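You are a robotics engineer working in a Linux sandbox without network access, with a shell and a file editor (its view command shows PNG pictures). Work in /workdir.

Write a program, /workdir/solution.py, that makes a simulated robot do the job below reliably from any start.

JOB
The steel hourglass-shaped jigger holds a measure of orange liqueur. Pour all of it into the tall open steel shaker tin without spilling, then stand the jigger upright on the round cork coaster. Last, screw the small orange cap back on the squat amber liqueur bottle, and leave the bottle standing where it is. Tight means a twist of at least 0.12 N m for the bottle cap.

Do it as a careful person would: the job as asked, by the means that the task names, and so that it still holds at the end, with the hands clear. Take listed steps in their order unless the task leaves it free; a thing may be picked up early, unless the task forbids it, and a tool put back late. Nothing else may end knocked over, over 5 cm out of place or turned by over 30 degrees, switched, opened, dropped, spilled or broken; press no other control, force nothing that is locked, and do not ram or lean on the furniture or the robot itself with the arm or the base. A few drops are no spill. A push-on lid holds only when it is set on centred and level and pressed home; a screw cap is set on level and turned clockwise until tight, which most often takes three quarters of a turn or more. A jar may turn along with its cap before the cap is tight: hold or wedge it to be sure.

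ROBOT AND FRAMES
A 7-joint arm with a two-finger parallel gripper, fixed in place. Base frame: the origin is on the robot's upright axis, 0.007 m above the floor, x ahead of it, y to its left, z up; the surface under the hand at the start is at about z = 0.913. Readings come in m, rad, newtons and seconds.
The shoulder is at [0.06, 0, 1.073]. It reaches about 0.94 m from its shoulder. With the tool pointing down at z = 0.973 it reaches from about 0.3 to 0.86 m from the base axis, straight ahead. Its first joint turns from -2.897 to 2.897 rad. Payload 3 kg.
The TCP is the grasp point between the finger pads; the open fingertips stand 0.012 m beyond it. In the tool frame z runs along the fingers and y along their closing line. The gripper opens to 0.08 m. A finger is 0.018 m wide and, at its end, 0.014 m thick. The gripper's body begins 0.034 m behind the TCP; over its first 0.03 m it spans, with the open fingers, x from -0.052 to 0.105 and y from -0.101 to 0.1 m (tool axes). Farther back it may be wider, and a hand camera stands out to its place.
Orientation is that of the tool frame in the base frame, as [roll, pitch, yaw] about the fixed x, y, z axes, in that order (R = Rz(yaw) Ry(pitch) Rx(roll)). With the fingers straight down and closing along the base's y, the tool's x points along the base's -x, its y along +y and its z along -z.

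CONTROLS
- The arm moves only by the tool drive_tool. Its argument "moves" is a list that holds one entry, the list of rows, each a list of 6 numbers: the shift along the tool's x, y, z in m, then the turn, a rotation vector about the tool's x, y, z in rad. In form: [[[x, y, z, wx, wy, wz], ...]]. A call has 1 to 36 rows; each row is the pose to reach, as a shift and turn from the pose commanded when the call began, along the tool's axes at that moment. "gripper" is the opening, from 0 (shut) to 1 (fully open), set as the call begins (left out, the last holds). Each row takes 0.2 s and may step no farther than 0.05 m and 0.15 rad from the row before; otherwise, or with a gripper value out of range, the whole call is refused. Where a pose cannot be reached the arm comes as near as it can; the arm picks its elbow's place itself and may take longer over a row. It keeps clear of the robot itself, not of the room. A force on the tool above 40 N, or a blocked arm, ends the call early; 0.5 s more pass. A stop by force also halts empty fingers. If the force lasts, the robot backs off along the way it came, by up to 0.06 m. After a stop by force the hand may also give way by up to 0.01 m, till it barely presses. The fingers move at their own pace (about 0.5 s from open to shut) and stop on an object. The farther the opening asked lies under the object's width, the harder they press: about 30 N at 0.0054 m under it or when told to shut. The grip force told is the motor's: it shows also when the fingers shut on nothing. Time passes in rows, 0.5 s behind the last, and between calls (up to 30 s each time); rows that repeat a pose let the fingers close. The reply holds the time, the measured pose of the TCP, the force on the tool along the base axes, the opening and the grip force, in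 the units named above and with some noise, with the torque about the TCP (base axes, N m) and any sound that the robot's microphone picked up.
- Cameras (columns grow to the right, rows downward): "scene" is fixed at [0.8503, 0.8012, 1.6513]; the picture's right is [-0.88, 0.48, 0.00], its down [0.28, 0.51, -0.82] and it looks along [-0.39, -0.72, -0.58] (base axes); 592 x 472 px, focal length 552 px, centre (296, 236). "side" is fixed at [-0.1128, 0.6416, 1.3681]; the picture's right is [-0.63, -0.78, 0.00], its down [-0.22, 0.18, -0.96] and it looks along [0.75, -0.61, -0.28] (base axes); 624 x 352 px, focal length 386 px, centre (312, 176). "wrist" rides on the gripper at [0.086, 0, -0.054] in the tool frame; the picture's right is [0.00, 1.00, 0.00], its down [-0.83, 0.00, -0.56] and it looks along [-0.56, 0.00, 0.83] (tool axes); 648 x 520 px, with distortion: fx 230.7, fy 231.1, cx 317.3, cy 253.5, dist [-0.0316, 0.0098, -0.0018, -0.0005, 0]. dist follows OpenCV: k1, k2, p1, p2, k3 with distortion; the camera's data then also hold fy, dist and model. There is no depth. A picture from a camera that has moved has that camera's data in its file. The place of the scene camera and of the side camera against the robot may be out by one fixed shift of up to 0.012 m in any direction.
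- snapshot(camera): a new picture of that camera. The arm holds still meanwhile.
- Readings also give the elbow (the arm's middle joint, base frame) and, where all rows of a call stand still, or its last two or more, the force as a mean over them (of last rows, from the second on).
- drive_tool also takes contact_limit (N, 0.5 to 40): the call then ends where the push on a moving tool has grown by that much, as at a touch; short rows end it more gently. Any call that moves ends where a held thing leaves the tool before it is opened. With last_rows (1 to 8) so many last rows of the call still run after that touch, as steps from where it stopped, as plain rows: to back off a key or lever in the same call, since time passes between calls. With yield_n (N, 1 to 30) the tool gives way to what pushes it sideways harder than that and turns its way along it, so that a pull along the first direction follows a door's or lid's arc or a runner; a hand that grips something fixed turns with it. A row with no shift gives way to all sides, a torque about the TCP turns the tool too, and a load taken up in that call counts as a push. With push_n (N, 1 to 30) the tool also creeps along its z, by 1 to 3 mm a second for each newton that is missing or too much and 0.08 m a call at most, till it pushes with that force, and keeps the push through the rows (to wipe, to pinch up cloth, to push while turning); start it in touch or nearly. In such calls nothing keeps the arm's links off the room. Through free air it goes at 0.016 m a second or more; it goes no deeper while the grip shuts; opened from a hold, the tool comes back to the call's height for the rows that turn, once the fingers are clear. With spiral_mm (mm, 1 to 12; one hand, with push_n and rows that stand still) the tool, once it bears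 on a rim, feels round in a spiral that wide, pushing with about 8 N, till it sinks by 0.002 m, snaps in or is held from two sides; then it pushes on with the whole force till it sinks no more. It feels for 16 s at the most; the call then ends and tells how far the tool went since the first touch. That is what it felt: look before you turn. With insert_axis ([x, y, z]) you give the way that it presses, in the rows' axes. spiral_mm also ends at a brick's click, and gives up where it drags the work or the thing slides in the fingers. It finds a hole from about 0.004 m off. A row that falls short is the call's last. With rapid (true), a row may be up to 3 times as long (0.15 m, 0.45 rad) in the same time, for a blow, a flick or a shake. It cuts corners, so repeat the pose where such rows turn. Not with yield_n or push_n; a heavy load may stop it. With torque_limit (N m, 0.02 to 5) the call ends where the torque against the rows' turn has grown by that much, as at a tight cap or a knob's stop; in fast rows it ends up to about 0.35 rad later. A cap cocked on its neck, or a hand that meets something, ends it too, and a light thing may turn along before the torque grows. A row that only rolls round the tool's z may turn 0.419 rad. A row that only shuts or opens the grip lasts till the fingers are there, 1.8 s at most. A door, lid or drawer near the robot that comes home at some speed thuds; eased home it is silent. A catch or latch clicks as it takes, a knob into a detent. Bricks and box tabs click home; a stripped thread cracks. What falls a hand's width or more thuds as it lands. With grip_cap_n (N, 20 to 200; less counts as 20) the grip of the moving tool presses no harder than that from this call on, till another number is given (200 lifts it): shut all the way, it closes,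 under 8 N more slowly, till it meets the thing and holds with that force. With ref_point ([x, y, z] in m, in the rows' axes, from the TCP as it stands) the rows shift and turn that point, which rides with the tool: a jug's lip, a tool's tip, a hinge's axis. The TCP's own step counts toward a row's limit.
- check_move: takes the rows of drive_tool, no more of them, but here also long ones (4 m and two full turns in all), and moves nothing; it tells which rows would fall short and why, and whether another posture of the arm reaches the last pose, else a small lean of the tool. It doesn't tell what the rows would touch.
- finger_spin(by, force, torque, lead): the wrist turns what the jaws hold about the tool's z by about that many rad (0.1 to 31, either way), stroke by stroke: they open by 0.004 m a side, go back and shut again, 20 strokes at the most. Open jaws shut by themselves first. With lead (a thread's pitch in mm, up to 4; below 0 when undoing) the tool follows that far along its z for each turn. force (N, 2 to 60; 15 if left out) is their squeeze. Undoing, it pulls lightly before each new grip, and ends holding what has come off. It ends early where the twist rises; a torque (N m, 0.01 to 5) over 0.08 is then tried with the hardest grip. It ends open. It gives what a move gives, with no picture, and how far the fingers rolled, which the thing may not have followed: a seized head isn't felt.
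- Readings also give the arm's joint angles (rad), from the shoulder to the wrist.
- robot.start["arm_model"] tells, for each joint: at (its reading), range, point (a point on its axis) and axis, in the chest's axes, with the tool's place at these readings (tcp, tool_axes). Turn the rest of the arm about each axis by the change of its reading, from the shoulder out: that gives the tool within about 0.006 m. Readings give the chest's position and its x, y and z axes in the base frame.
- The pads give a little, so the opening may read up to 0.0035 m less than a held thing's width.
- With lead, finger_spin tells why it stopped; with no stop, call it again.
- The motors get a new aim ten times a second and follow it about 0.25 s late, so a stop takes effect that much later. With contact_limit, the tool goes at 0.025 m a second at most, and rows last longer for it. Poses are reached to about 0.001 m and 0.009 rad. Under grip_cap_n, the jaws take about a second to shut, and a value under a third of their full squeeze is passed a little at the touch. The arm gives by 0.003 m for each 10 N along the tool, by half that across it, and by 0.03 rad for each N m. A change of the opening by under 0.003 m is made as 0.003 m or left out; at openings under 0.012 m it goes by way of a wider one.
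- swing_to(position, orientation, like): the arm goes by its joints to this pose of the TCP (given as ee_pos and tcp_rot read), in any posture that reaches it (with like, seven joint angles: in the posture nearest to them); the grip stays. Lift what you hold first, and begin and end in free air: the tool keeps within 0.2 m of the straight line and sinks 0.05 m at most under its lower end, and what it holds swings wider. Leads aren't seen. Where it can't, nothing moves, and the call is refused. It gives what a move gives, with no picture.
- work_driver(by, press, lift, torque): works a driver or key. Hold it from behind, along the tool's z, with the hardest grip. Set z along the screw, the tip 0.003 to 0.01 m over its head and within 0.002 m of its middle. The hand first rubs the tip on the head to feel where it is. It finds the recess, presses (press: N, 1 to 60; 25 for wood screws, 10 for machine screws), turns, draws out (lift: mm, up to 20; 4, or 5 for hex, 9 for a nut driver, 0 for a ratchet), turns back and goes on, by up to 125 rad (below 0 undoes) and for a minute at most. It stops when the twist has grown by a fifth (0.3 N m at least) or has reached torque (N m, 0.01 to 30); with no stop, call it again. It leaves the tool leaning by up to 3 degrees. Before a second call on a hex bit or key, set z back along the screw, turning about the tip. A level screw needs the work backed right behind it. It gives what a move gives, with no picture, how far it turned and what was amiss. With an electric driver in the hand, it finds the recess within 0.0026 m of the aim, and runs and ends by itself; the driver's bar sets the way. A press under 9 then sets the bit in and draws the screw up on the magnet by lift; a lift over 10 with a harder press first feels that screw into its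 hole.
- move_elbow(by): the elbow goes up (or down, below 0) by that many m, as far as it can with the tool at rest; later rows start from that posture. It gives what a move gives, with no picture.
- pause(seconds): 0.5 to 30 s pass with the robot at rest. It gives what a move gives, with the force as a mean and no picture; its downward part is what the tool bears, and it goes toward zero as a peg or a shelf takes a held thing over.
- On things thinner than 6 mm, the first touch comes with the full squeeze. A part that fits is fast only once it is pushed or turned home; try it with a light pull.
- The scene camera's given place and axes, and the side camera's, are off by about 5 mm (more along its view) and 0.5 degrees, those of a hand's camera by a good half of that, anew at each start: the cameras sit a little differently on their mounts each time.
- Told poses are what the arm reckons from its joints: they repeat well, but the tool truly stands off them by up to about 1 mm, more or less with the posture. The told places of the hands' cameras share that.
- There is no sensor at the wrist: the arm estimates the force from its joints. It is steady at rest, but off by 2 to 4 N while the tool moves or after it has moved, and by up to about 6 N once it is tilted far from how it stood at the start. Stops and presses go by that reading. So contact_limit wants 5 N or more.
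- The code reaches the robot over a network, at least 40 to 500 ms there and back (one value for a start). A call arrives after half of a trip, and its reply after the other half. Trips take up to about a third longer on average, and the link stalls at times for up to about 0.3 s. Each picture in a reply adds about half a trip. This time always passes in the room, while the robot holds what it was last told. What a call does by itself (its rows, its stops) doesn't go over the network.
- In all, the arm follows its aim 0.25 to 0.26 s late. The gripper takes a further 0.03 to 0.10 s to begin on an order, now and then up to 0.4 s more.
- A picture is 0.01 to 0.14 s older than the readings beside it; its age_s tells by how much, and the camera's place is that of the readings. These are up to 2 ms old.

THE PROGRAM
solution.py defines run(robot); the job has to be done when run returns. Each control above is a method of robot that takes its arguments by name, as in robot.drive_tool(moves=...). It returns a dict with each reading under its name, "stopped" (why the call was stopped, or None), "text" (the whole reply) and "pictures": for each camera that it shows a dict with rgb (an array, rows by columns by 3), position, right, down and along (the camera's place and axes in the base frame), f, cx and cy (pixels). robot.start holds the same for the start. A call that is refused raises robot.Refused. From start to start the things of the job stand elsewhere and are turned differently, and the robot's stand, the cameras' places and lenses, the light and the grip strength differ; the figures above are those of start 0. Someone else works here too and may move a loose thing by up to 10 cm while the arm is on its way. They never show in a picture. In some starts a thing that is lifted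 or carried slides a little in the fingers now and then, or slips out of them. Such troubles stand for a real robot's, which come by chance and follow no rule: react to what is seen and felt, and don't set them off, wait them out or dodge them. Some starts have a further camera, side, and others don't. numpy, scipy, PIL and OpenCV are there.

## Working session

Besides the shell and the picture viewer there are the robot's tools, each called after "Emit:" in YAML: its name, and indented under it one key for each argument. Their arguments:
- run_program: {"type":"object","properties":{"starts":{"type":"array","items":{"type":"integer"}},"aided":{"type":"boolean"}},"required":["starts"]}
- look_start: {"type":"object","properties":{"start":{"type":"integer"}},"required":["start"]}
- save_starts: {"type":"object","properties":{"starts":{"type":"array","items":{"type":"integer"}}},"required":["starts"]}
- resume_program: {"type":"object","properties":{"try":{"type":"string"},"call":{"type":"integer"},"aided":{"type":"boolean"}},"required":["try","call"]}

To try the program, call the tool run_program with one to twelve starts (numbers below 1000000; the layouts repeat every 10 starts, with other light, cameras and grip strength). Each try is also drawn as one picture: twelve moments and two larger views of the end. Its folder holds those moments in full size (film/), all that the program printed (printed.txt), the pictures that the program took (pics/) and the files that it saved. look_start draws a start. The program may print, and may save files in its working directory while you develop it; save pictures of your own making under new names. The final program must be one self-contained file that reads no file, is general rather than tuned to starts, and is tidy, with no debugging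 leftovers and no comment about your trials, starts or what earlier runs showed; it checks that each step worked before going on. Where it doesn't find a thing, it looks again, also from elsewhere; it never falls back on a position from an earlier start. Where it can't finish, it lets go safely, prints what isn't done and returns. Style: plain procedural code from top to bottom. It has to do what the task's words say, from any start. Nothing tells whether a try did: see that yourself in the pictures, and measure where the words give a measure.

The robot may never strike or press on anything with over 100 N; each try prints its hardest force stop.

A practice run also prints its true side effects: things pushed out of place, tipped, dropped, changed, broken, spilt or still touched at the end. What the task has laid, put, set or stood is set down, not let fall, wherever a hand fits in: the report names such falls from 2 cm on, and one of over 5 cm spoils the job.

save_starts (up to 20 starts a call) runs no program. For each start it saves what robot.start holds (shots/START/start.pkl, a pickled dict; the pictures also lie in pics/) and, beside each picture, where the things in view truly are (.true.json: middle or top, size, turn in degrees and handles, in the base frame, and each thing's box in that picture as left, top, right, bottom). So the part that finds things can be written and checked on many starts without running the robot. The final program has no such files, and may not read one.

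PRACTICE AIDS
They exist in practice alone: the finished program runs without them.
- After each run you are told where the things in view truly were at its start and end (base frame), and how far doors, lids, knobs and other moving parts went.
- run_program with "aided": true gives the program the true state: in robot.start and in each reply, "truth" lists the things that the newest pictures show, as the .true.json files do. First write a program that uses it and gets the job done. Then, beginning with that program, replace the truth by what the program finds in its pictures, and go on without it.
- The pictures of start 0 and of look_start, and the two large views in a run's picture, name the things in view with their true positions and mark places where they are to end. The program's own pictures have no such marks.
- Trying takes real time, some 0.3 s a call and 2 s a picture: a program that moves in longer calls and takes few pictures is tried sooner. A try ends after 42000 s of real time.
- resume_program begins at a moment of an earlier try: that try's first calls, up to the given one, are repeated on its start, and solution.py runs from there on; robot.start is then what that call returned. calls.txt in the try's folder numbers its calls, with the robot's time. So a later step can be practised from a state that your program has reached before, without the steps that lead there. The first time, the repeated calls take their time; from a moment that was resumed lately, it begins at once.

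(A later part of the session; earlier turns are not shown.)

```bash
    merit, foot, axis = max(poses, key=lambda pose: pose[0])
    if merit > 0.25:
        enter_pose(job, name, foot, axis, views)


def near_things(job, margin):
    return np.any([norm(GRID[..., :2] - place[:2]) < OUTLINE[kind_of(name)][0][1] + margin
                   for name, place in job["things"].items()], 0)


def bare_counter(job, views):
    """For each place of the grid, the share of the views that show the bare counter there."""
    near, bare, seen = near_things(job, 0.1), 0, 0
    for view in views:
        flat, mask = flattened(job, view, 0)
        mask = mask > 0.99
        if np.sum(near & mask) > 2000:
            red, green, blue = np.moveaxis(np.log(flat / np.median(flat[near & mask], 0) + 0.04), -1, 0)
            bare, seen = bare + mask * (abs(red - green) < 0.07) * (abs(green - blue) < 0.11) * (red > -0.42), seen + mask
    return bare / (seen + 0.5)


def map_counter(job, views):
    """Enter for each place of the grid how far it lies within the counter's edge, and how far from small things."""
    job["bare"] = bare_counter(job, views)
    pieces = ndimage.label(ndimage.binary_opening(job["bare"] > 0.45, iterations=5))[0]
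    largest = pieces == np.argmax(np.bincount(pieces.ravel(), minlength=2)[1:]) + 1
    corners = cv2.convexHull(cv2.findNonZero((largest | near_things(job, 0)).astype(np.uint8)))
    job["edge"] = CELL * ndimage.distance_transform_edt(cv2.fillConvexPoly(np.zeros(pieces.shape, np.uint8), corners, 1))
    clutter = (job["edge"] > 0.02) & (job["bare"] < 0.35) & ~near_things(job, 0.03)
    job["clutter"] = CELL * ndimage.distance_transform_edt(~ndimage.binary_opening(clutter, iterations=4))
''')
E
PYTHONPATH=. python3 /tmp/p.py
cat > parts/60_plan.py <<'E'


# ---------------------------------------------------------------- ways of working

PAD = np.array([0, 0, 0.002])                   # middle of the finger pads in the tool frame
OPEN = 0.06                                     # opening with which the hand comes onto a thing and leaves it
GRIP_HEIGHT = {"jigger": 0.074, "cap": 0.0162}  # where the pads take each thing
GRIP_WIDTH = {"jigger": 0.019, "cap": 0.0313}
TILTS = np.radians(np.arange(0, 116, 5))        # the jigger's tilts in a pour
SET_ON = 0.0145                                 # how far the cap goes over the neck before its thread bears
STROKE = np.radians(30)                         # how far one grip turns the cap


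def grip_pitches(name, axis):
    """Pitches of the fingers against a thing, as if it stood upright, that may take it, with what each costs."""
    if name == "jigger":
        return {0.1: 0.0, 0.22: 0.3, 0.35: 0.7, 0.48: 1.0}
    if axis[2] > 0.5:
        return {1.57: 0.0, 1.36: 0.5, 1.78: 0.5, 1.15: 1.0, 1.95: 1.0, 0.95: 1.5, 0.82: 2.0}
    return {0.35: 0.0, 0.1: 0.3, 2.55: 0.3, 2.8: 0.6} if axis[2] > -0.5 else {-1.08: 0.0, -2.32: 0.0}


def grip_height(name, axis):
    return GRIP_HEIGHT[name] if axis[2] > -0.5 else height_of(name) - GRIP_HEIGHT[name]


def grip_point(job, name, rot):
    """Where the tool stands, with the given axes, to take a thing."""
    axis = axis_of(job, name)
    return job["things"][name] + grip_height(name, axis) * axis - rot @ PAD


def hold_of(job, name, pos, rot):
    """How a thing sits in the tool frame once the fingers, closing at this pose, have squared it."""
    axis = unit(axis_of(job, name) @ rot * [1, 0, 1])
    point = PAD + (grip_point(job, name, rot) - pos) @ rot * [1, 0, 1]
    return {"name": name, "foot": point - grip_height(name, axis_of(job, name)) * axis, "axis": axis}


def pitch_of(hold):
    """The pitch of the fingers at which the held thing is upright."""
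    return np.arctan2(-hold["axis"][2], hold["axis"][0])


def load_of(hold):
    """A held thing as balls in the tool frame."""
    if hold is None:
        return None
    heights, radii = np.array(OUTLINE[hold["name"]]).T
    z = np.linspace(0.006, heights[-1] - 0.006, int(heights[-1] / 0.011) + 1)
    return np.c_[hold["foot"] + np.outer(z, hold["axis"]), np.interp(z, heights, radii) + 0.002]


def uprighted(hold, rot):
    """The tool axes nearest to rot with which the held thing stands upright."""
    axis = rot @ hold["axis"]
    lean = np.cross(axis, UP)
    return turn(unit(lean) * np.arctan2(norm(lean), axis[..., 2])[..., None]) @ rot


def stand_off(pos, rot):
    """The point back and above pos from which the open hand comes onto a thing."""
    return pos + 0.08 * unit(UP - rot[..., 2] * [1, 1, 0])


def pour_paths(job, hold):
    """Ways to come down beside the tin and tip the jigger with its lip low over it: places, axes and costs."""
    tin = job["things"]["tin"]
    toward, drift, spin = choices(np.radians(np.arange(-90, 91, 15)), [-0.5, 0, 0.5], [-0.4, 0, 0.4])
    tipping = turn(level(toward + np.pi / 2)[:, None] * TILTS[:, None])
    rot = yaw(np.outer(drift, TILTS)) @ tipping @ yaw(np.outer(spin, TILTS)) @ hand(0.0, pitch_of(hold))
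    flow = level(toward[:, None] + np.outer(drift, TILTS))
    top, radius = OUTLINE["jigger"][-1]
    lip = rot @ (hold["foot"] + top * hold["axis"])
    lip += radius * (np.cos(TILTS)[:, None] * flow - np.outer(np.sin(TILTS), UP))
    short = np.interp(np.degrees(TILTS), [0, 25, 60, 115], [0.056, 0.014, 0.013, 0.004])  # of the tin's axis
    pos = height_of("tin") * UP - short[:, None] * flow - lip
    heights = np.arange(0.008, 0.18, 0.003)
    centres, radii = hand_balls(pos + tin, rot, GRIP_WIDTH["jigger"], load_of(hold))
    drop = heights[np.argmax([gap_to(job, "tin", centres + height * UP, radii) > 0.005 for height in heights], 0)]
    later = np.abs(np.subtract.outer(TILTS, TILTS))
    drop = np.max(drop[:, None, :] - 0.09 * (np.hypot(later, 0.1) - 0.1), -1)
    cost = 60 * drop[:, 5:14].mean(1) + 0.2 * (np.abs(drift) + np.abs(spin))
    pos = pos + drop[..., None] * UP
    hover = pos[:, :1] + np.maximum(0, top + 0.03 - drop[:, :1, None]) * UP
    side, shape = choices(bearing(job, tin) + np.linspace(-2, 2, 21), np.flatnonzero(cost < 6.5))
    pos = tin + apply(yaw(side)[:, None], np.hstack([hover, pos])[shape])
    return pos, yaw(side)[:, None] @ np.hstack([rot[:, :1], rot])[shape], 1.5 * cost[shape]


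def set_down_paths(pos, rot):
    """Paths that come down onto each of the poses and draw back from it."""
    pos = np.stack([pos + 0.025 * UP, pos, (pos + stand_off(pos, rot)) / 2, stand_off(pos, rot)], 1)
    return pos, np.repeat(rot[:, None], 4, 1)


def coaster_paths(job, hold):
    """Ways to stand the held thing on the coaster: places, axes and costs."""
    rot = hand(np.arange(42) * np.pi / 21, pitch_of(hold))
    pos = job["things"]["coaster"] + height_of("coaster") * UP - rot @ hold["foot"]
    return set_down_paths(pos, rot) + (np.zeros(len(pos)),)


def room_at(job, spots):
    """How far spots on the counter lie from its edge and from anything on it."""
    gaps = [norm(spots[..., :2] - place[:2]) - max(radius for _, radius in OUTLINE[kind_of(name)])
            for name, place in job["things"].items()]
    return np.min(gaps + [on_map(job["edge"], spots), on_map(job["clutter"], spots)], 0)


def counter_paths(job, hold):
    """Ways to put the held thing down on a roomy spot, upright or else on its side: places, axes and costs."""
    spots = GRID[::12, ::12].reshape(-1, 3) + job["counter"] * UP
    out = norm((spots - job["arm"]["points"][0])[:, :2])
    cost = 30 * np.maximum(0, 0.13 - room_at(job, spots)) + 30 * np.maximum(0, abs(out - 0.55) - 0.13)
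    cost += 2 * norm(spots - tool(job)[0])
    tilts = [0.0] if hold["name"] == "jigger" else [0, np.pi / 2, -np.pi / 2, 1.89, -1.89]
    spot, azimuth, tilt = choices(np.argsort(cost)[:5], np.arange(16) * np.pi / 8, tilts)
    rot = hand(azimuth, pitch_of(hold) + tilt)
    lowest = np.min([z * np.cos(tilt) - r * np.abs(np.sin(tilt)) for z, r in OUTLINE[hold["name"]]], 0)
    pos, downward = spots[spot] - np.outer(lowest, UP) - rot @ hold["foot"], rot[:, 2, 2] < 0.2
    return set_down_paths(pos[downward], rot[downward]) + ((cost[spot] + abs(tilt))[downward],)


def screw_paths(job, hold):
    """Ways to lower the cap onto the neck and turn it by a stroke: places, axes and costs."""
    neck = job["things"]["bottle"] + height_of("bottle") * UP
    rot = hand(np.arange(48)[:, None] * np.pi / 24 - np.r_[0, np.linspace(-0.05, STROKE + 0.05, 7)], pitch_of(hold))
    pos = neck + np.outer(np.r_[0.035, np.full(7, -SET_ON - 0.005)], UP) - rot @ hold["foot"]
    return pos, rot, np.zeros(len(pos))


# For each place that a thing is carried to: the ways to work there, and how wide the jaws go meanwhile.
WORK = {"tin": (pour_paths, 0.019), "coaster": (coaster_paths, OPEN), "counter": (counter_paths, OPEN),
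        "bottle": (screw_paths, 0.046)}


# ---------------------------------------------------------------- planning

LEG = 0.36  # the longest straight leg of a route
JOINT_WEIGHTS = np.array([0.2, 0.3, 0.2, 0.4, 0.7, 0.5, 0.4])


def low_elbow(job, joints):
    return 2 * np.maximum(0, job["counter"] + 0.4 - forward(job["arm"], joints)[2][..., 3, 2])


def distinct_best(cost, postures, count):
    """Indices of the cheapest postures that differ clearly from each other."""
    picked = []
    for i in np.argsort(cost):
        if np.isinf(cost[i]) or len(picked) == count:
            break
        if (np.abs(postures[picked, 3:] - postures[i, 3:]).max(1) > 0.25).all():
            picked.append(i)
    return picked


def work_goals(job, hold, target):
    """The best ways to work at a target: their paths, the postures that they begin in, and their costs."""
    pos, rot, own = WORK[target][0](job, hold)
    near = (norm(pos - 0.21 * rot[..., 2] - job["arm"]["points"][1]) < 0.8).all(1)
    path, lean, wrist = choices(np.arange(len(pos)), [-1, 0, 1], [-2.3, -1.3, 0, 1.3, 2.3])
    drawn = np.argsort(own[path] - 99 * near[path] - 1.5 * job["dice"].gumbel(size=len(path)))[:1800]
    path = path[drawn]
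    first = postures_for(job, pos[path, 0], rot[path, 0], lean[drawn], wrist[drawn])[0]
    coarse = np.unique(np.linspace(0, pos.shape[1] - 1, 9).round().astype(int))
    cost = path_cost(job, first, pos[path][:, coarse], rot[path][:, coarse], WORK[target][1], load_of(hold), target)[0]
    cost += own[path] + low_elbow(job, first)
    best = distinct_best(cost, first, 150)
    return {"pos": pos[path[best]], "rot": rot[path[best]], "own": own[path[best]], "joints": first[best],
            "cost": cost[best], "target": target, "opening": WORK[target][1]}


def cruise_goals(job, joints):
    """Poses at cruising height that lie handy for a posture, in the form of goals of work."""
    pos, rot = forward(job["arm"], joints)[:2]
    radius, aside, heading, dip = choices([0.42, 0.54, 0.66], [-0.25, 0, 0.25], [-0.7, 0, 0.7], [0, 0.5])
    pos = job["arm"]["points"][0] * [1, 1, 0] + radius[:, None] * level(bearing(job, pos) + aside)
    pos += (job["counter"] + CRUISE) * UP
    rot = yaw(heading) @ turn(np.outer(0 * dip if job["hold"] else dip, np.cross(UP, rot[:, 2]))) @ rot
    joints, slack = reach(job["arm"], np.tile(joints, (len(pos), 1)), pos, rot, 25)
    return {"pos": pos[:, None], "rot": rot[:, None], "own": 0 * slack, "joints": joints,
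            "cost": np.minimum(20, strain(slack, FAR)), "target": None, "opening": 0.08}


def leg_costs(job, joints, pos, rot, hold, first=False):
    """Costs of going straight from postures to poses, and the postures reached.

    A first leg may be as tight as its start is. A load had best stay low and over the counter.
    """
    opening, load = GRIP_WIDTH[hold["name"]] if hold else 0.08, load_of(hold)
    pos0, rot0 = forward(job["arm"], joints)[:2]
    way, axes = between(pos0, rot0, pos, rot, 16)
    postures, slack = follow(job["arm"], joints, way, axes)
    gaps = np.zeros(way.shape[:2])
    gaps[slack > -1] = clearance(job, postures[slack > -1], opening, load)
    effort = 1 + 40 * np.maximum(0, 1 - gaps / 0.05) ** 2
    if hold and not job["full"]:
        effort += 15 * (way[..., 2] - job["counter"]) + 15 * np.maximum(0, 1 - on_map(job["edge"], way) / 0.13) ** 2
        if "tin" in job["things"]:
            effort += 10 * (norm((way - job["things"]["tin"])[..., :2]) < 0.08)
    slack += first * np.maximum(0, 0.06 - reach(job["arm"], joints, pos0, rot0, 0)[1])
    gap = gaps.min(1) + first * np.maximum(0, 0.005 - clearance(job, joints, opening, load))
    cost = 0.1 + apart(pos0, rot0, pos, rot) * effort.mean(1) + 0.5 * strain(slack, gap)
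    return cost + 2 * np.abs(np.diff(postures, axis=1)).max((1, 2)) ** 2, postures[:, -1]


def blindness(job, hold, name, pos, rot):
    """Cost of poses from which the hand camera does not see a thing well past the load."""
    view = hand_view(job, dict(job["picture"], told=(MOUNT, MOUNT_AXES)), GRIP_WIDTH[hold["name"]], hold)
    top, radius = OUTLINE[name][-1]
    ring = job["things"][name] + top * UP + radius * level(np.arange(12) * np.pi / 6)
    return 6 * np.maximum(0, 0.75 - sample(view["open"], project(view, (ring - pos[:, None]) @ rot)).mean(1))


def random_steps(job, joints, aims, hold):
    """For each posture a pose, at most a leg away, that lies more or less on the way to its aim."""
    dice, count = job["dice"], len(joints)
    pos0, rot0 = forward(job["arm"], joints)[:2]
    share = np.clip(dice.uniform(-0.2, 1.2, (count, 3)), 0, 1)
    scatter = dice.choice([0.01, 0.04, 0.08, 0.15], (count, 1))
    pos = pos0 + share[:, [0, 0, 1]] * (forward(job["arm"], aims)[0] - pos0) + scatter * dice.normal(size=(count, 3))
    pos[:, 2] = np.clip(pos[:, 2], job["counter"] + (GRIP_HEIGHT[hold["name"]] if hold else 0.02) + 0.03,
                        job["counter"] + CRUISE + 0.2)
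    rot = forward(job["arm"], joints + share[:, 2:] * np.clip(aims - joints, -1.5, 1.5))[1]
    rot = turn(scatter * dice.normal(size=(count, 3)) * [1.5, 1.5, 5]) @ rot
    if hold and job["full"]:
        rot = uprighted(hold, rot)
    share = np.minimum(1, LEG / apart(pos0, rot0, pos, rot))[:, None]
    return pos0 + share * (pos - pos0), rot0 @ turn(share * turn_vector(inverse(rot0) @ rot))


def plan_route(job, start, goals, hold=None, sight=False, rounds=10):
    """Grow a tree of straight legs from a posture to the goals. Gives the cost, the stops' postures and the goal.

    With sight, the last leg begins where the target can be seen.
    """
    nodes, costs, parents = start[None], np.zeros(1), np.zeros(1, int)
    tried, grown = np.zeros((1, len(goals["cost"])), bool), np.zeros(0, int)
    best = (np.inf, None, None)
    for count in range(1, 4 * rounds + 1 if len(goals["cost"]) else 0):
        pos, rot = forward(job["arm"], nodes)[:2]
        blind = blindness(job, hold, goals["target"], pos, rot) if sight else 0 * costs
        way = apart(pos[:, None], rot[:, None], goals["pos"][:, 0], goals["rot"][:, 0])
        promise = costs[:, None] + goals["cost"] + 5 * way + 2 * norm((nodes[:, None] - goals["joints"]) * JOINT_WEIGHTS)
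        order = promise + blind[:, None] + 99 * (tried | (way > LEG)) - 0.3 * job["dice"].gumbel(size=way.shape)
        node, goal = np.unravel_index(np.argsort(order, None)[:50], way.shape)
        tried[node, goal] = True
        cost, reached = leg_costs(job, nodes[node], goals["pos"][goal, 0], goals["rot"][goal, 0], hold, node == 0)
        cost += path_cost(job, reached, goals["pos"][goal], goals["rot"][goal], goals["opening"], load_of(hold),
                          goals["target"])[0]
        cost = np.where(way[node, goal] > LEG, np.inf, cost + costs[node] + blind[node] + goals["own"][goal])
        if cost.min() < best[0]:
            stops, last = [reached[np.argmin(cost)]], node[np.argmin(cost)]
            while last:
                stops, last = [nodes[last]] + stops, parents[last]
            best = cost.min(), stops, goal[np.argmin(cost)]
        if count >= rounds and best[0] < goals["cost"].min() + 5 * count / rounds:
            break
        cell = np.unique(np.round(nodes[:, 3:] / 0.5) @ [1, 20, 400, 8000], return_inverse=True)[1]
        score = promise.min(1) + np.bincount(cell[grown], minlength=len(nodes))[cell] / 100 + 99 * (costs > best[0])
        weight = np.exp(2 * (score.min() - score)) / np.bincount(cell)[cell]
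        node = job["dice"].choice(len(nodes), 200, p=weight / weight.sum())
        goal = np.argmin(promise[node] - 0.5 * job["dice"].gumbel(size=promise[node].shape), 1)
        cost, reached = leg_costs(job, nodes[node], *random_steps(job, nodes[node], goals["joints"][goal], hold), hold,
                                  node == 0)
        clear, grown = np.isfinite(cost), np.r_[grown, node]
        nodes, costs = np.vstack([nodes, reached[clear]]), np.r_[costs, (costs[node] + cost)[clear]]
        parents, tried = np.r_[parents, node[clear]], np.pad(tried, ((0, clear.sum()), (0, 0)))
    return best


def route_up(job, joints):
    return plan_route(job, joints, cruise_goals(job, joints), job["hold"], rounds=5)[:2]


def without(job, name):
    return dict(job, things={other: place for other, place in job["things"].items() if other != name})


def plan_grip(job, name, target):
    """The route down to where the hand stands off a thing, for the grip that best suits the work at the target."""
    later, axis, grips = without(job, name), axis_of(job, name), []
    azimuth, lean, wrist = choices(np.arange(42) * np.pi / 21, [-1, 0, 1], [-2.3, -1.3, 0, 1.3, 2.3])
    for pitch, pitch_cost in grip_pitches(name, axis).items():
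        rot = frame_along(axis) @ hand(azimuth + job["dice"].uniform(), pitch)
        pos = grip_point(job, name, rot)
        gripping, slack = postures_for(job, pos, rot, lean, wrist)
        cost, ready = path_cost(later, gripping, *between(pos, rot, stand_off(pos, rot), rot, 6), OPEN, target="coaster")
        cost = np.where(slack > 0, cost + pitch_cost + low_elbow(job, gripping), np.inf)
        if np.isfinite(cost).any():
            hold = hold_of(job, name, pos[0], rot[0])
            goals = work_goals(later, hold, target)
            for i in distinct_best(cost, gripping, 12 if len(goals["cost"]) else 0):
                rough = cost[i] + np.min(goals["cost"] + 2 * norm((goals["joints"] - gripping[i]) * JOINT_WEIGHTS))
                lifted = reach(job["arm"], gripping[i], pos[i] + 0.03 * UP, rot[i], 5)[0]
                grips.append((rough, cost[i], ready[i], lifted, hold, goals))
    plans = []
    for rough, cost, ready, lifted, hold, goals in sorted(grips, key=lambda grip: grip[0])[:8]:
        up_cost, stops = route_up(job, ready)
        if np.isfinite(up_cost):
            cost += up_cost + plan_route(later, lifted, goals, hold, rounds=6)[0]
            note(job, "grip", name, rough, cost, pitch_of(hold), ready)
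            if np.isfinite(cost):
                plans.append((cost, stops[::-1] + [ready]))
        if len(plans) == 3:
            break
    return min(plans, key=lambda plan: plan[0])[1] if plans else None


def plan_regrip(job):
    """The route down to where the hand stands over the cap that sits on the bottle."""
    later, poses = without(job, "cap"), []
    for pitch, pitch_cost in grip_pitches("cap", UP).items():
        rot = hand(0.0, pitch)
        goals = work_goals(later, hold_of(job, "cap", grip_point(job, "cap", rot), rot), "bottle")
        poses += zip(goals["cost"][:2] + pitch_cost, goals["joints"])
    for _, ready in sorted(poses, key=lambda pose: pose[0]):
        cost, stops = route_up(job, ready)
        if np.isfinite(cost):
            return stops[::-1] + [ready]
    raise RuntimeError("there is no clear way to the cap on the bottle")
E
cat > /tmp/p.py <<'E'
from ed import *
s=open('/workdir/dev/parts/70_look.py').read()
import re
s=re.sub(r'AHEAD = .*\n','',s); a=s.index('def is_like'); b=s.index('def calibrate'); s=s[:a]+s[b:]
open('/workdir/dev/parts/70_look.py','w').write(s)
rep('''def overview(job''','''def go_up(job):
    """Rise to cruising height."""
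    for _ in range(4):
        if tool(job)[0][2] > job["counter"] + CRUISE - 0.02:
            return
        for posture in route_up(job, joints_now(job))[1] or []:
            travel(job, *forward(job["arm"], posture)[:2])
            if strayed(job, posture):
                break
    raise RuntimeError("there is no clear way up")


def overview(job''')
rep('''def swing(job''','''def strayed(job, posture):
    """Whether the arm has put its elbow or its wrist clearly elsewhere than in the posture."""
    elbows = forward(job["arm"], np.array([joints_now(job), posture]))[2][:, 3]
    return norm(elbows[0] - elbows[1]) > 0.05 or np.abs(joints_now(job) - posture)[3:].max() > 0.25


def swing(job''')
rep('find(job, ["coaster"], views, AHEAD, leeway=0.02)','find(job, "coaster", views, leeway=0.02)')
rep('''        find(job, ["tin", "bottle", "mezcal"], views, AHEAD, leeway=0.005)
''','''        for name in ("tin", "bottle", "mezcal"):
            find(job, name, views, leeway=0.005)
''')
rep('''        job["calibrated"] = True
''','')
fn('find_all','''
def find_all(job, views):
    """Keep the things that the views show standing in their places, and search for all others."""
    for name in list(job["things"]):
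        place = job["things"][name] = refine(job, name, job["things"][name], views, 0.004, 0.00003)
        if job["fallen"].pop(name, None) is not None or not is_like(name, *likeness(job, name, place, views)[:2]):
            note(job, "gone", name, likeness(job, name, place, views))
            del job["things"][name]
    for name in THINGS:
        if name not in job["things"] and not (name == "cap" and job["mapped"]):
            find(job, name, views)
        if name not in job["things"] and name in GRIP_WIDTH and job["mapped"]:
            find_fallen(job, name, views)
    if job["things"] and not job["mapped"]:
        map_counter(job, views)
        job["mapped"] = True
''')
rep('''        if not job["calibrated"]:
            calibrate(job, pictures)
        if job["calibrated"]:
''','''        if not job["mapped"]:
            calibrate(job, pictures)
        if job["things"]:
''')
rep('*posed_contour(hold, views[0]["pos"])','*posed_contour(hold["name"], hold["foot"], hold["axis"], views[0]["pos"])')
fn('watch','''
def shows(job, name, view):
    """Whether enough of a thing's outline lies open in a view to judge it by."""
    return likeness(job, name, job["things"][name], [view])[2] > 30


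def watch(job, name):
    """A new view, in which the load and, unless it is hidden, the named thing are seen to be in their places."""
    view = check_hold(job) if job["hold"] else look(job)
    if name in job["things"] and shows(job, name, view):
        place = refine(job, name, job["things"][name], [view], 0.008)
        edges, colours, seen = likeness(job, name, place, [view])
        note(job, "watch", name, place, edges, colours, seen)
        if edges < 0.55 and not is_like(name, 1.6 * edges, 1 if name in job["fallen"] else 1.6 * colours):
            del job["things"][name]
            job["fallen"].pop(name, None)
            raise RuntimeError(f"the {name} is not where it was")
    return view


def locate(job, name, views, leeway=0.0003):
    """Enter the place at which the views show a thing, and give how far that is from its former one."""
    old = job["things"][name]
    job["things"][name] = refine(job, name, old, views, 0.008, leeway)
    if name in job["fallen"]:
        enter_pose(job, name, job["things"][name], job["fallen"][name], views)
    note(job, "shift", name, job["things"][name], job["things"][name] - old, axis_of(job, name))
    return job["things"][name] - old
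''')
fn('search_with_load','''
def search_with_load(job, name):
    """Look for a thing that has been moved, from here and then from above, with the load kept upright."""
    views = [look(job)]
    go_up(job)
    pos, rot = tool(job)
    for angle in (0, 0.5, -0.5, 1.0, -1.0):
        if np.isfinite(leg_costs(job, joints_now(job)[None], pos, yaw(angle) @ rot, job["hold"], True)[0][0]):
            travel(job, pos, yaw(angle) @ rot)
            views.append(look(job))
        if angle < 0:
            find(job, name, views)
            if name in job["things"]:
                return
    raise RuntimeError(f"the {name} is not found")
''')
# ---- handling
fn('shift_of',''); fn('change_posture','')
fn('regripped','''
def regripped(pos, rot, old, new):
    """The tool poses that put a thing, held as new, where the given poses put it when held as old."""
    slide = hand(0.0, pitch_of(old)).T @ hand(0.0, pitch_of(new))
    return pos + rot @ (old["foot"] - slide @ new["foot"]), rot @ slide
''')
fn('take','''
def come_down(job, name, stops):
    """Follow a route from cruising height down to a thing, watching it. Gives the views on the way."""
    go_up(job)
    swing(job, stops[0])
    set_jaws(job, OPEN)
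    views = [watch(job, name)]
    for posture in stops[1:]:
        pos, rot = forward(job["arm"], posture)[:2]
        if np.isinf(path_cost(job, joints_now(job), *between(*tool(job), pos[None], rot, 16), OPEN, target=name)[0][0]):
            raise RuntimeError(f"there is no clear way down to the {name}")
        travel(job, pos, rot)
        views.append(watch(job, name))
    return views


def grasp(job, name, stops):
    """Come onto a thing by a route, steering by the hand camera, and close the fingers on it."""
    views = come_down(job, name, stops)
    axis, planned = axis_of(job, name), forward(job["arm"], stops[-1])[1]
    for share in (0.4, 0.0, 0.0):
        locate(job, name, views[-3:], 0.002)
        rot = turn(np.cross(axis, axis_of(job, name))) @ planned
        pos = grip_point(job, name, rot)
        if not glide(job, pos + share * (stand_off(pos, rot) - pos), rot, speed=0.06):
            raise RuntimeError(f"the hand was held up at the {name}")
        views.append(watch(job, name))
    set_jaws(job, GRIP_WIDTH[name] + 0.012)
    set_jaws(job, 0, 6, grip_cap_n=60)
    job["hold"] = hold_of(job, name, *tool(job))
    del job["things"][name]
    job["fallen"].pop(name, None)
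    check_hold(job)


def take(job, name, target):
    """Pick a thing up in a grip that suits the work at the target."""
    stops = plan_grip(job, name, target)
    if not stops:
        raise RuntimeError(f"there is no clear way to take the {name}")
    grasp(job, name, stops)
    pos, rot = tool(job)
    glide(job, pos + 0.03 * UP, rot, speed=0.05)
    check_hold(job)
''')
fn('carry','''
def carry(job, target):
    """Bring the held thing over the target. Gives the path of the work there and the last views of the target."""
    if target in THINGS and target not in job["things"]:
        search_with_load(job, target)
    views = []
    for _ in range(8):
        hold = job["hold"]
        if job["full"]:
            travel(job, tool(job)[0], uprighted(hold, tool(job)[1]))
        goals = work_goals(job, hold, target)
        seen = views and norm(views[-1]["pos"] - job["things"][target] - height_of(target) * UP) < 0.25
        cost, stops, goal = plan_route(job, joints_now(job), goals, hold, sight=target in THINGS and not seen)
        note(job, "carry", target, cost, [forward(job["arm"], s)[0] for s in stops or []])
        if not stops:
            break
        for posture in stops:
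            travel(job, *regripped(*forward(job["arm"], posture)[:2], hold, job["hold"]))
            view = watch(job, target)
            if target in THINGS and shows(job, target, view):
                views.append(view)
            if norm(job["hold"]["axis"] - hold["axis"]) > 0.08 or strayed(job, posture):
                break
        pos, rot = regripped(goals["pos"][goal], goals["rot"][goal], hold, job["hold"])
        if posture is stops[-1] and follow(job["arm"], joints_now(job), pos[None], rot[None])[1][0] > 0.03:
            if norm(job["hold"]["axis"] - hold["axis"]) <= 0.08:
                return pos, rot, views[-3:] or [view]
    raise RuntimeError(f"there is no clear way to the {target}")
''')
fn('set_down','''
def set_down(job, pos, rot):
    """Lower the held thing till it rests, with the tool at about this pose. Then let go and draw back."""
    for _ in range(4):
        hold = job["hold"]
        travel(job, pos + 0.009 * UP, rot)
        check_hold(job)
        pos, rot = regripped(pos, rot, hold, job["hold"])
        if norm(job["hold"]["axis"] - hold["axis"]) < 0.04:
            break
    if not touch_down(job, pos - 0.014 * UP, rot):
        raise RuntimeError(f"nothing bears the {hold['name']}")
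    note(job, "touched", tool(job)[0] - pos)
    set_jaws(job, GRIP_WIDTH[hold["name"]] + 0.008, 6)
    set_jaws(job, OPEN)
    job["hold"], job["things"][hold["name"]] = None, pos + rot @ job["hold"]["foot"]
    glide(job, stand_off(pos, rot), rot, speed=0.08)
''')
fn('pour_liqueur','''
def pour_liqueur(job):
    if not job["hold"]:
        take(job, "jigger", "tin")
    for _ in range(2):
        pos, rot, views = carry(job, "tin")
        hold = job["hold"]
        pos = pos + locate(job, "tin", views)
        travel(job, pos[1], rot[1])
        pos, rot = regripped(pos + locate(job, "tin", views + [watch(job, "tin")]), rot, hold, job["hold"])
        travel(job, pos[1], rot[1])
        send(job, pos[2:], rot[2:])
        job["now"] = job["robot"].pause(seconds=3)
        tilt = np.arccos(UP @ tool(job)[1] @ job["hold"]["axis"])
        back = np.arange(max(1, np.argmin(angle_between(rot, tool(job)[1]))), 0, -1)
        travel(job, pos[back[0]], rot[back[0]])
        job["full"] = job["full"] and tilt < np.radians(100)
        send(job, pos[back], rot[back])
        check_hold(job)
        if job["full"]:
            raise RuntimeError("the jigger was not tipped far enough to run empty")
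        if hold_match(close_views(job, 1.2), job["hold"], False) > hold_match(close_views(job, 1.2), job["hold"], True):
            return
''')
fn('stand_jigger','''
def stand_jigger(job):
    if not job["hold"]:
        take(job, "jigger", "coaster")
    pos, rot, views = carry(job, "coaster")
    set_down(job, pos[1] + locate(job, "coaster", views), rot[1])
    views = [watch(job, "jigger"), watch(job, "coaster")]
    locate(job, "jigger", views)
    locate(job, "coaster", views)
    if norm(job["things"]["jigger"] - job["things"]["coaster"]) > 0.025:
        raise RuntimeError("the jigger stands off the middle of the coaster")
''')
rep('''    if not job["hold"]:
        take(job, "cap", "bottle")
    views = carry(job, "bottle")[1]
''','''    views = carry(job, "bottle")[2]
''')
rep('shift_of(','locate(',0)
rep('views[-1:] + [watch(job, "bottle")]','views[-2:] + [watch(job, "bottle")]')
fn('tighten_cap','''
def tighten_cap(job):
    """Turn the cap stroke by stroke till it is felt to be very tight once, or tight twice."""
    pos, rot = tool(job)
    job["hold"], job["things"]["cap"], firmness = None, pos + rot @ job["hold"]["foot"], 0
    while job["strokes"] < 30:
        turn_cap(job, 0, 6)
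        parts = 1 if job["strokes"] < 8 else 3
        for _ in range(parts):
            turn_cap(job, STROKE / parts, 9 // parts)
            twist = feel_twist(job)
            note(job, "twist", job["strokes"], twist)
            firmness += int(twist > TIGHT) + int(twist > 1.4 * TIGHT)
            if firmness >= 2:
                break
        job["strokes"] += 1
        set_jaws(job, 0.046)
        job["things"]["cap"] = job["things"]["cap"] - THREAD * STROKE / (2 * np.pi) * UP
        glide(job, grip_point(job, "cap", rot) + 0.0006 * PRESS * UP, rot)
        locate(job, "cap", [watch(job, "cap")])
        note(job, "cap", tool(job)[0] - grip_point(job, "cap", rot))
        if firmness >= 2:
            break
        glide(job, grip_point(job, "cap", rot), rot)
        set_jaws(job, 0, 6)
    glide(job, tool(job)[0] + 0.05 * UP, rot, speed=0.08, gripper=0.046 / 0.08)
    if firmness < 2:
        raise RuntimeError("the cap does not get tight")
''')
rep('def turn_cap(job, centre, angle, rows)','def turn_cap(job, angle, rows)')
rep('''    pos, rot = tool(job)
    turns = ''','''    (pos, rot), centre = tool(job), job["things"]["cap"]
    turns = ''')
rep('def feel_twist(job, centre)','def feel_twist(job)'); rep('turn_cap(job, centre, ','turn_cap(job, ',0)
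fn('cap_bottle','''
def cap_bottle(job):
    if not job["hold"] and job["things"]["cap"][2] > job["counter"] + 0.1:
        grasp(job, "cap", plan_regrip(job))
    else:
        if not job["hold"]:
            take(job, "cap", "counter" if axis_of(job, "cap")[2] < -0.5 else "bottle")
        if np.sin(pitch_of(job["hold"])) < -0.4:
            pos, rot, _ = carry(job, "counter")
            set_down(job, pos[1], rot[1])
            del job["things"]["cap"]
            raise RuntimeError("the cap was upside down and has been laid on its side")
        set_cap_on(job)
    tighten_cap(job)
''')
rep('''    for _ in range(2):
        try:''','''    for _ in range(6):
        try:''')
s=open('/workdir/dev/wrap.py').read().replace('"calibrated": False,','"mapped": False, "fallen": {}, "strokes": 0, "dice": np.random.default_rng(0), "clutter": np.ones((1, 1)),')
s=s.replace("if a not in('robot','tables','picture')}))","if a not in('robot','tables','picture','bare','edge','clutter')})); st.update({a:s.job[a] for a in('bare','edge','clutter') if a in s.job})")
open('/workdir/dev/wrap.py','w').write(s)
E
PYTHONPATH=. python3 /tmp/p.py; ./b.sh
cat > mkjobs.py <<'E'
from data import *
from core import *
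import core
J={};ims=[]
for s in range(60,70):
    run=f'../runs/017_start{s}'; LOG,NOTES=pickle.load(open(run+'/log.pkl','rb'))
    job,views=survey_of(run); job.update(fallen={},dice=np.random.default_rng(0),strokes=0,mapped=True,full=True); map_counter(job,views); J[s]=job
    im=np.dstack([job['bare'],np.minimum(1,job['edge']/.1)*.5+job['bare']*.5,np.maximum(job['bare']*.5,job['clutter']==0)]); ims.append(cv2.resize((im[::-1]*255).astype(np.uint8),None,fx=.6,fy=.6))
pickle.dump(J,open('jobs.pkl','wb')); cv2.imwrite('/tmp/v.png',np.vstack([np.hstack(ims[:5]),np.hstack(ims[5:])]))
E
python3 mkjobs.py
cat > t_plan.py <<'E'
from data import *
from core import *
import core, multiprocessing as mp
np.set_printoptions(precision=2)
def at(job,q):
    p,R=forward(job['arm'],q)[:2]; job['now']={'ee_pos':p,'tcp_rot':Rotation.from_matrix(R).as_euler('xyz'),'joint angles':q,'opening':.08}
def one(a):
    k,job=a; N=[]; core.note=lambda j,*a:N.append(a); out=f'{k}'; T=dict(job['things'])
    for name,targets in(('jigger',['tin','coaster']),('cap',['bottle'])):
        t=time.time(); N.clear(); stops=plan_grip(job,name,targets[0])
        if not stops: out+=f'\n   FAIL {name}'; job['full']=False; continue
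        q=stops[-1]; p,R=forward(job['arm'],q)[:2]; g=grip_point(job,name,R); hold=hold_of(job,name,g,R); ql=reach(job['arm'],q,g+.03*UP,R,8)[0]; del job['things'][name]
        out+=f"\n  {name} {time.time()-t:.0f}s p {pitch_of(hold):.2f} {[(round(float(n[2]),1),round(float(n[3]),1)) for n in N][:4]} down {len(stops)-1}"
        for tg in targets:
            t=time.time(); at(job,ql); G=work_goals(job,hold,tg); c,st,goal=plan_route(job,ql,G,hold,True); out+=f" | {tg} {G['cost'].min():.1f}>{c:.1f} {time.time()-t:.0f}s"
            if st is None: out+=' FAIL'; break
            out+=f" z{np.round((forward(job['arm'],np.array(st))[0][:,2]-job['counter']-GRIP_HEIGHT[name])*100).astype(int)}"
            P,Rs=G['pos'][goal],G['rot'][goal]; Q=follow(job['arm'],st[-1],P[None],Rs[None])[0][0]
            if tg=='tin':
                lip=(P+Rs@(hold['foot']+.1217*hold['axis']))[1:,2]-.0228*np.sin(TILTS)-job['counter']-.166; out+=f" lip {(lip[4:16:3]*1e3).round().astype(int)}"; job['full']=False; ql=Q[1]
            if tg=='coaster':
                job['things']['jigger']=T['coaster']+.006*UP; c=route_up(job,Q[-1])[0]; out+=f' up {c:.1f}'+' FAIL'*bool(np.isinf(c))
        job['things']['jigger']=T['coaster']+.006*UP; job['full']=False
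    return out
if __name__=='__main__':
    for o in mp.Pool(2).imap(one,pickle.load(open('jobs.pkl','rb')).items()): print(o,flush=True)
E
timeout 570 python3 t_plan.py
```

```text
60
  jigger 4s p 0.48 [(8.3, 9.8), (8.7, 11.5), (8.9, 11.9)] down 2 | tin 5.0>6.6 2s z[21 22 20] lip [47 41 23 14] | coaster 0.1>10.1 2s z[20 18 15  3] up 0.9
  cap 4s p 1.57 [(1.4, 6.9), (1.5, 6.6), (1.6, 6.2)] down 3 | bottle 0.1>4.4 1s z[13 26 25]
61
  jigger 5s p 0.10 [(4.2, 5.3), (4.5, 5.4), (4.5, 5.2)] down 2 | tin 3.5>4.4 1s z[17 20] lip [53 47 28 13] | coaster 0.9>7.5 1s z[6 8 3] up 0.7
  cap 4s p 1.78 [(2.2, 5.5), (2.2, 5.3), (2.2, 5.0)] down 2 | bottle 0.2>3.9 1s z[10 24 26 26]
62
  jigger 5s p 0.10 [(4.1, 5.1), (4.2, 5.3), (4.4, 5.5)] down 2 | tin 2.9>4.4 2s z[ 7 19 20] lip [47 40 22 13] | coaster 0.9>8.2 1s z[3 3] up 0.7
  cap 4s p 1.15 [(6.2, 16.1), (6.2, 14.6), (6.2, 15.9)] down 2 | bottle 0.2>9.0 2s z[11 24 24 24 26 25]
63
  jigger 5s p 0.10 [(4.1, 5.2), (4.2, 5.0), (4.2, 5.1)] down 2 | tin 3.2>4.5 2s z[21 20] lip [47 41 23 13] | coaster 0.9>9.7 2s z[19  3] up 1.8
  cap 4s p 1.57 [(1.0, 4.5), (1.0, 4.7), (1.0, 4.7)] down 2 | bottle 0.1>3.5 1s z[27 25]
64
  jigger 5s p 0.10 [(5.0, 5.4), (5.1, 5.2), (5.1, 5.3)] down 2 | tin 3.7>4.5 2s z[13 20] lip [53 47 29 14] | coaster 0.9>7.9 1s z[3 3] up 1.4
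  cap 4s p 1.95 [(2.4, 5.7), (2.4, 5.6), (2.4, 6.0)] down 2 | bottle 0.3>3.7 1s z[10 20 27 25]
65
  jigger 5s p 0.10 [(4.1, 6.2), (4.2, 6.3), (4.3, 7.4)] down 2 | tin 3.1>5.4 2s z[19 20] lip [46 40 22 13] | coaster 0.9>8.9 2s z[10  3] up 1.1
  cap 4s p 1.95 [(3.6, 7.5), (3.6, 7.2), (3.7, 7.1)] down 2 | bottle 0.8>5.1 1s z[13 29 25]
66
  jigger 5s p 0.10 [(8.5, 15.5), (8.6, 15.7), (8.7, 15.5)] down 3 | tin 3.2>7.4 2s z[ 8 20] lip [46 40 22 13] | coaster 0.9>8.6 2s z[11 16  3] up 0.7
  cap 4s p 1.78 [(1.7, 5.4), (1.7, 5.2), (1.7, 5.2)] down 2 | bottle 0.2>3.4 1s z[11 25 26]
67
  jigger 5s p 0.10 [(4.8, 6.5), (4.9, 7.6), (5.0, 6.6)] down 2 | tin 3.5>5.6 2s z[16 20] lip [55 49 34 16] | coaster 0.9>8.4 2s z[3 3 3] up 0.8
  cap 4s p 1.57 [(1.3, 3.9), (1.3, 3.4), (1.3, 3.5)] down 2 | bottle 0.1>2.6 1s z[27 26]
68
  jigger 5s p 0.22 [(6.9, 7.3), (7.0, 7.0), (7.1, 7.4)] down 2 | tin 3.1>5.7 1s z[23 22 20 18 20] lip [47 40 22 13] | coaster 0.2>9.3 2s z[18 16 15  3] up 0.8
  cap 4s p 1.57 [(0.9, 4.5), (0.9, 4.3), (0.9, 4.5)] down 2 | bottle 0.1>3.7 1s z[30 27 25]
69
  jigger 5s p 0.10 [(3.9, 4.9), (4.5, 5.1), (4.7, 6.5)] down 2 | tin 2.9>4.0 2s z[16 20] lip [46 40 22 13] | coaster 0.9>9.2 2s z[10 13  3] up 2.7
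  cap 4s p 1.57 [(1.2, 4.7), (1.2, 5.2), (1.3, 5.0)] down 2 | bottle 0.1>3.9 1s z[10 25 25]
```

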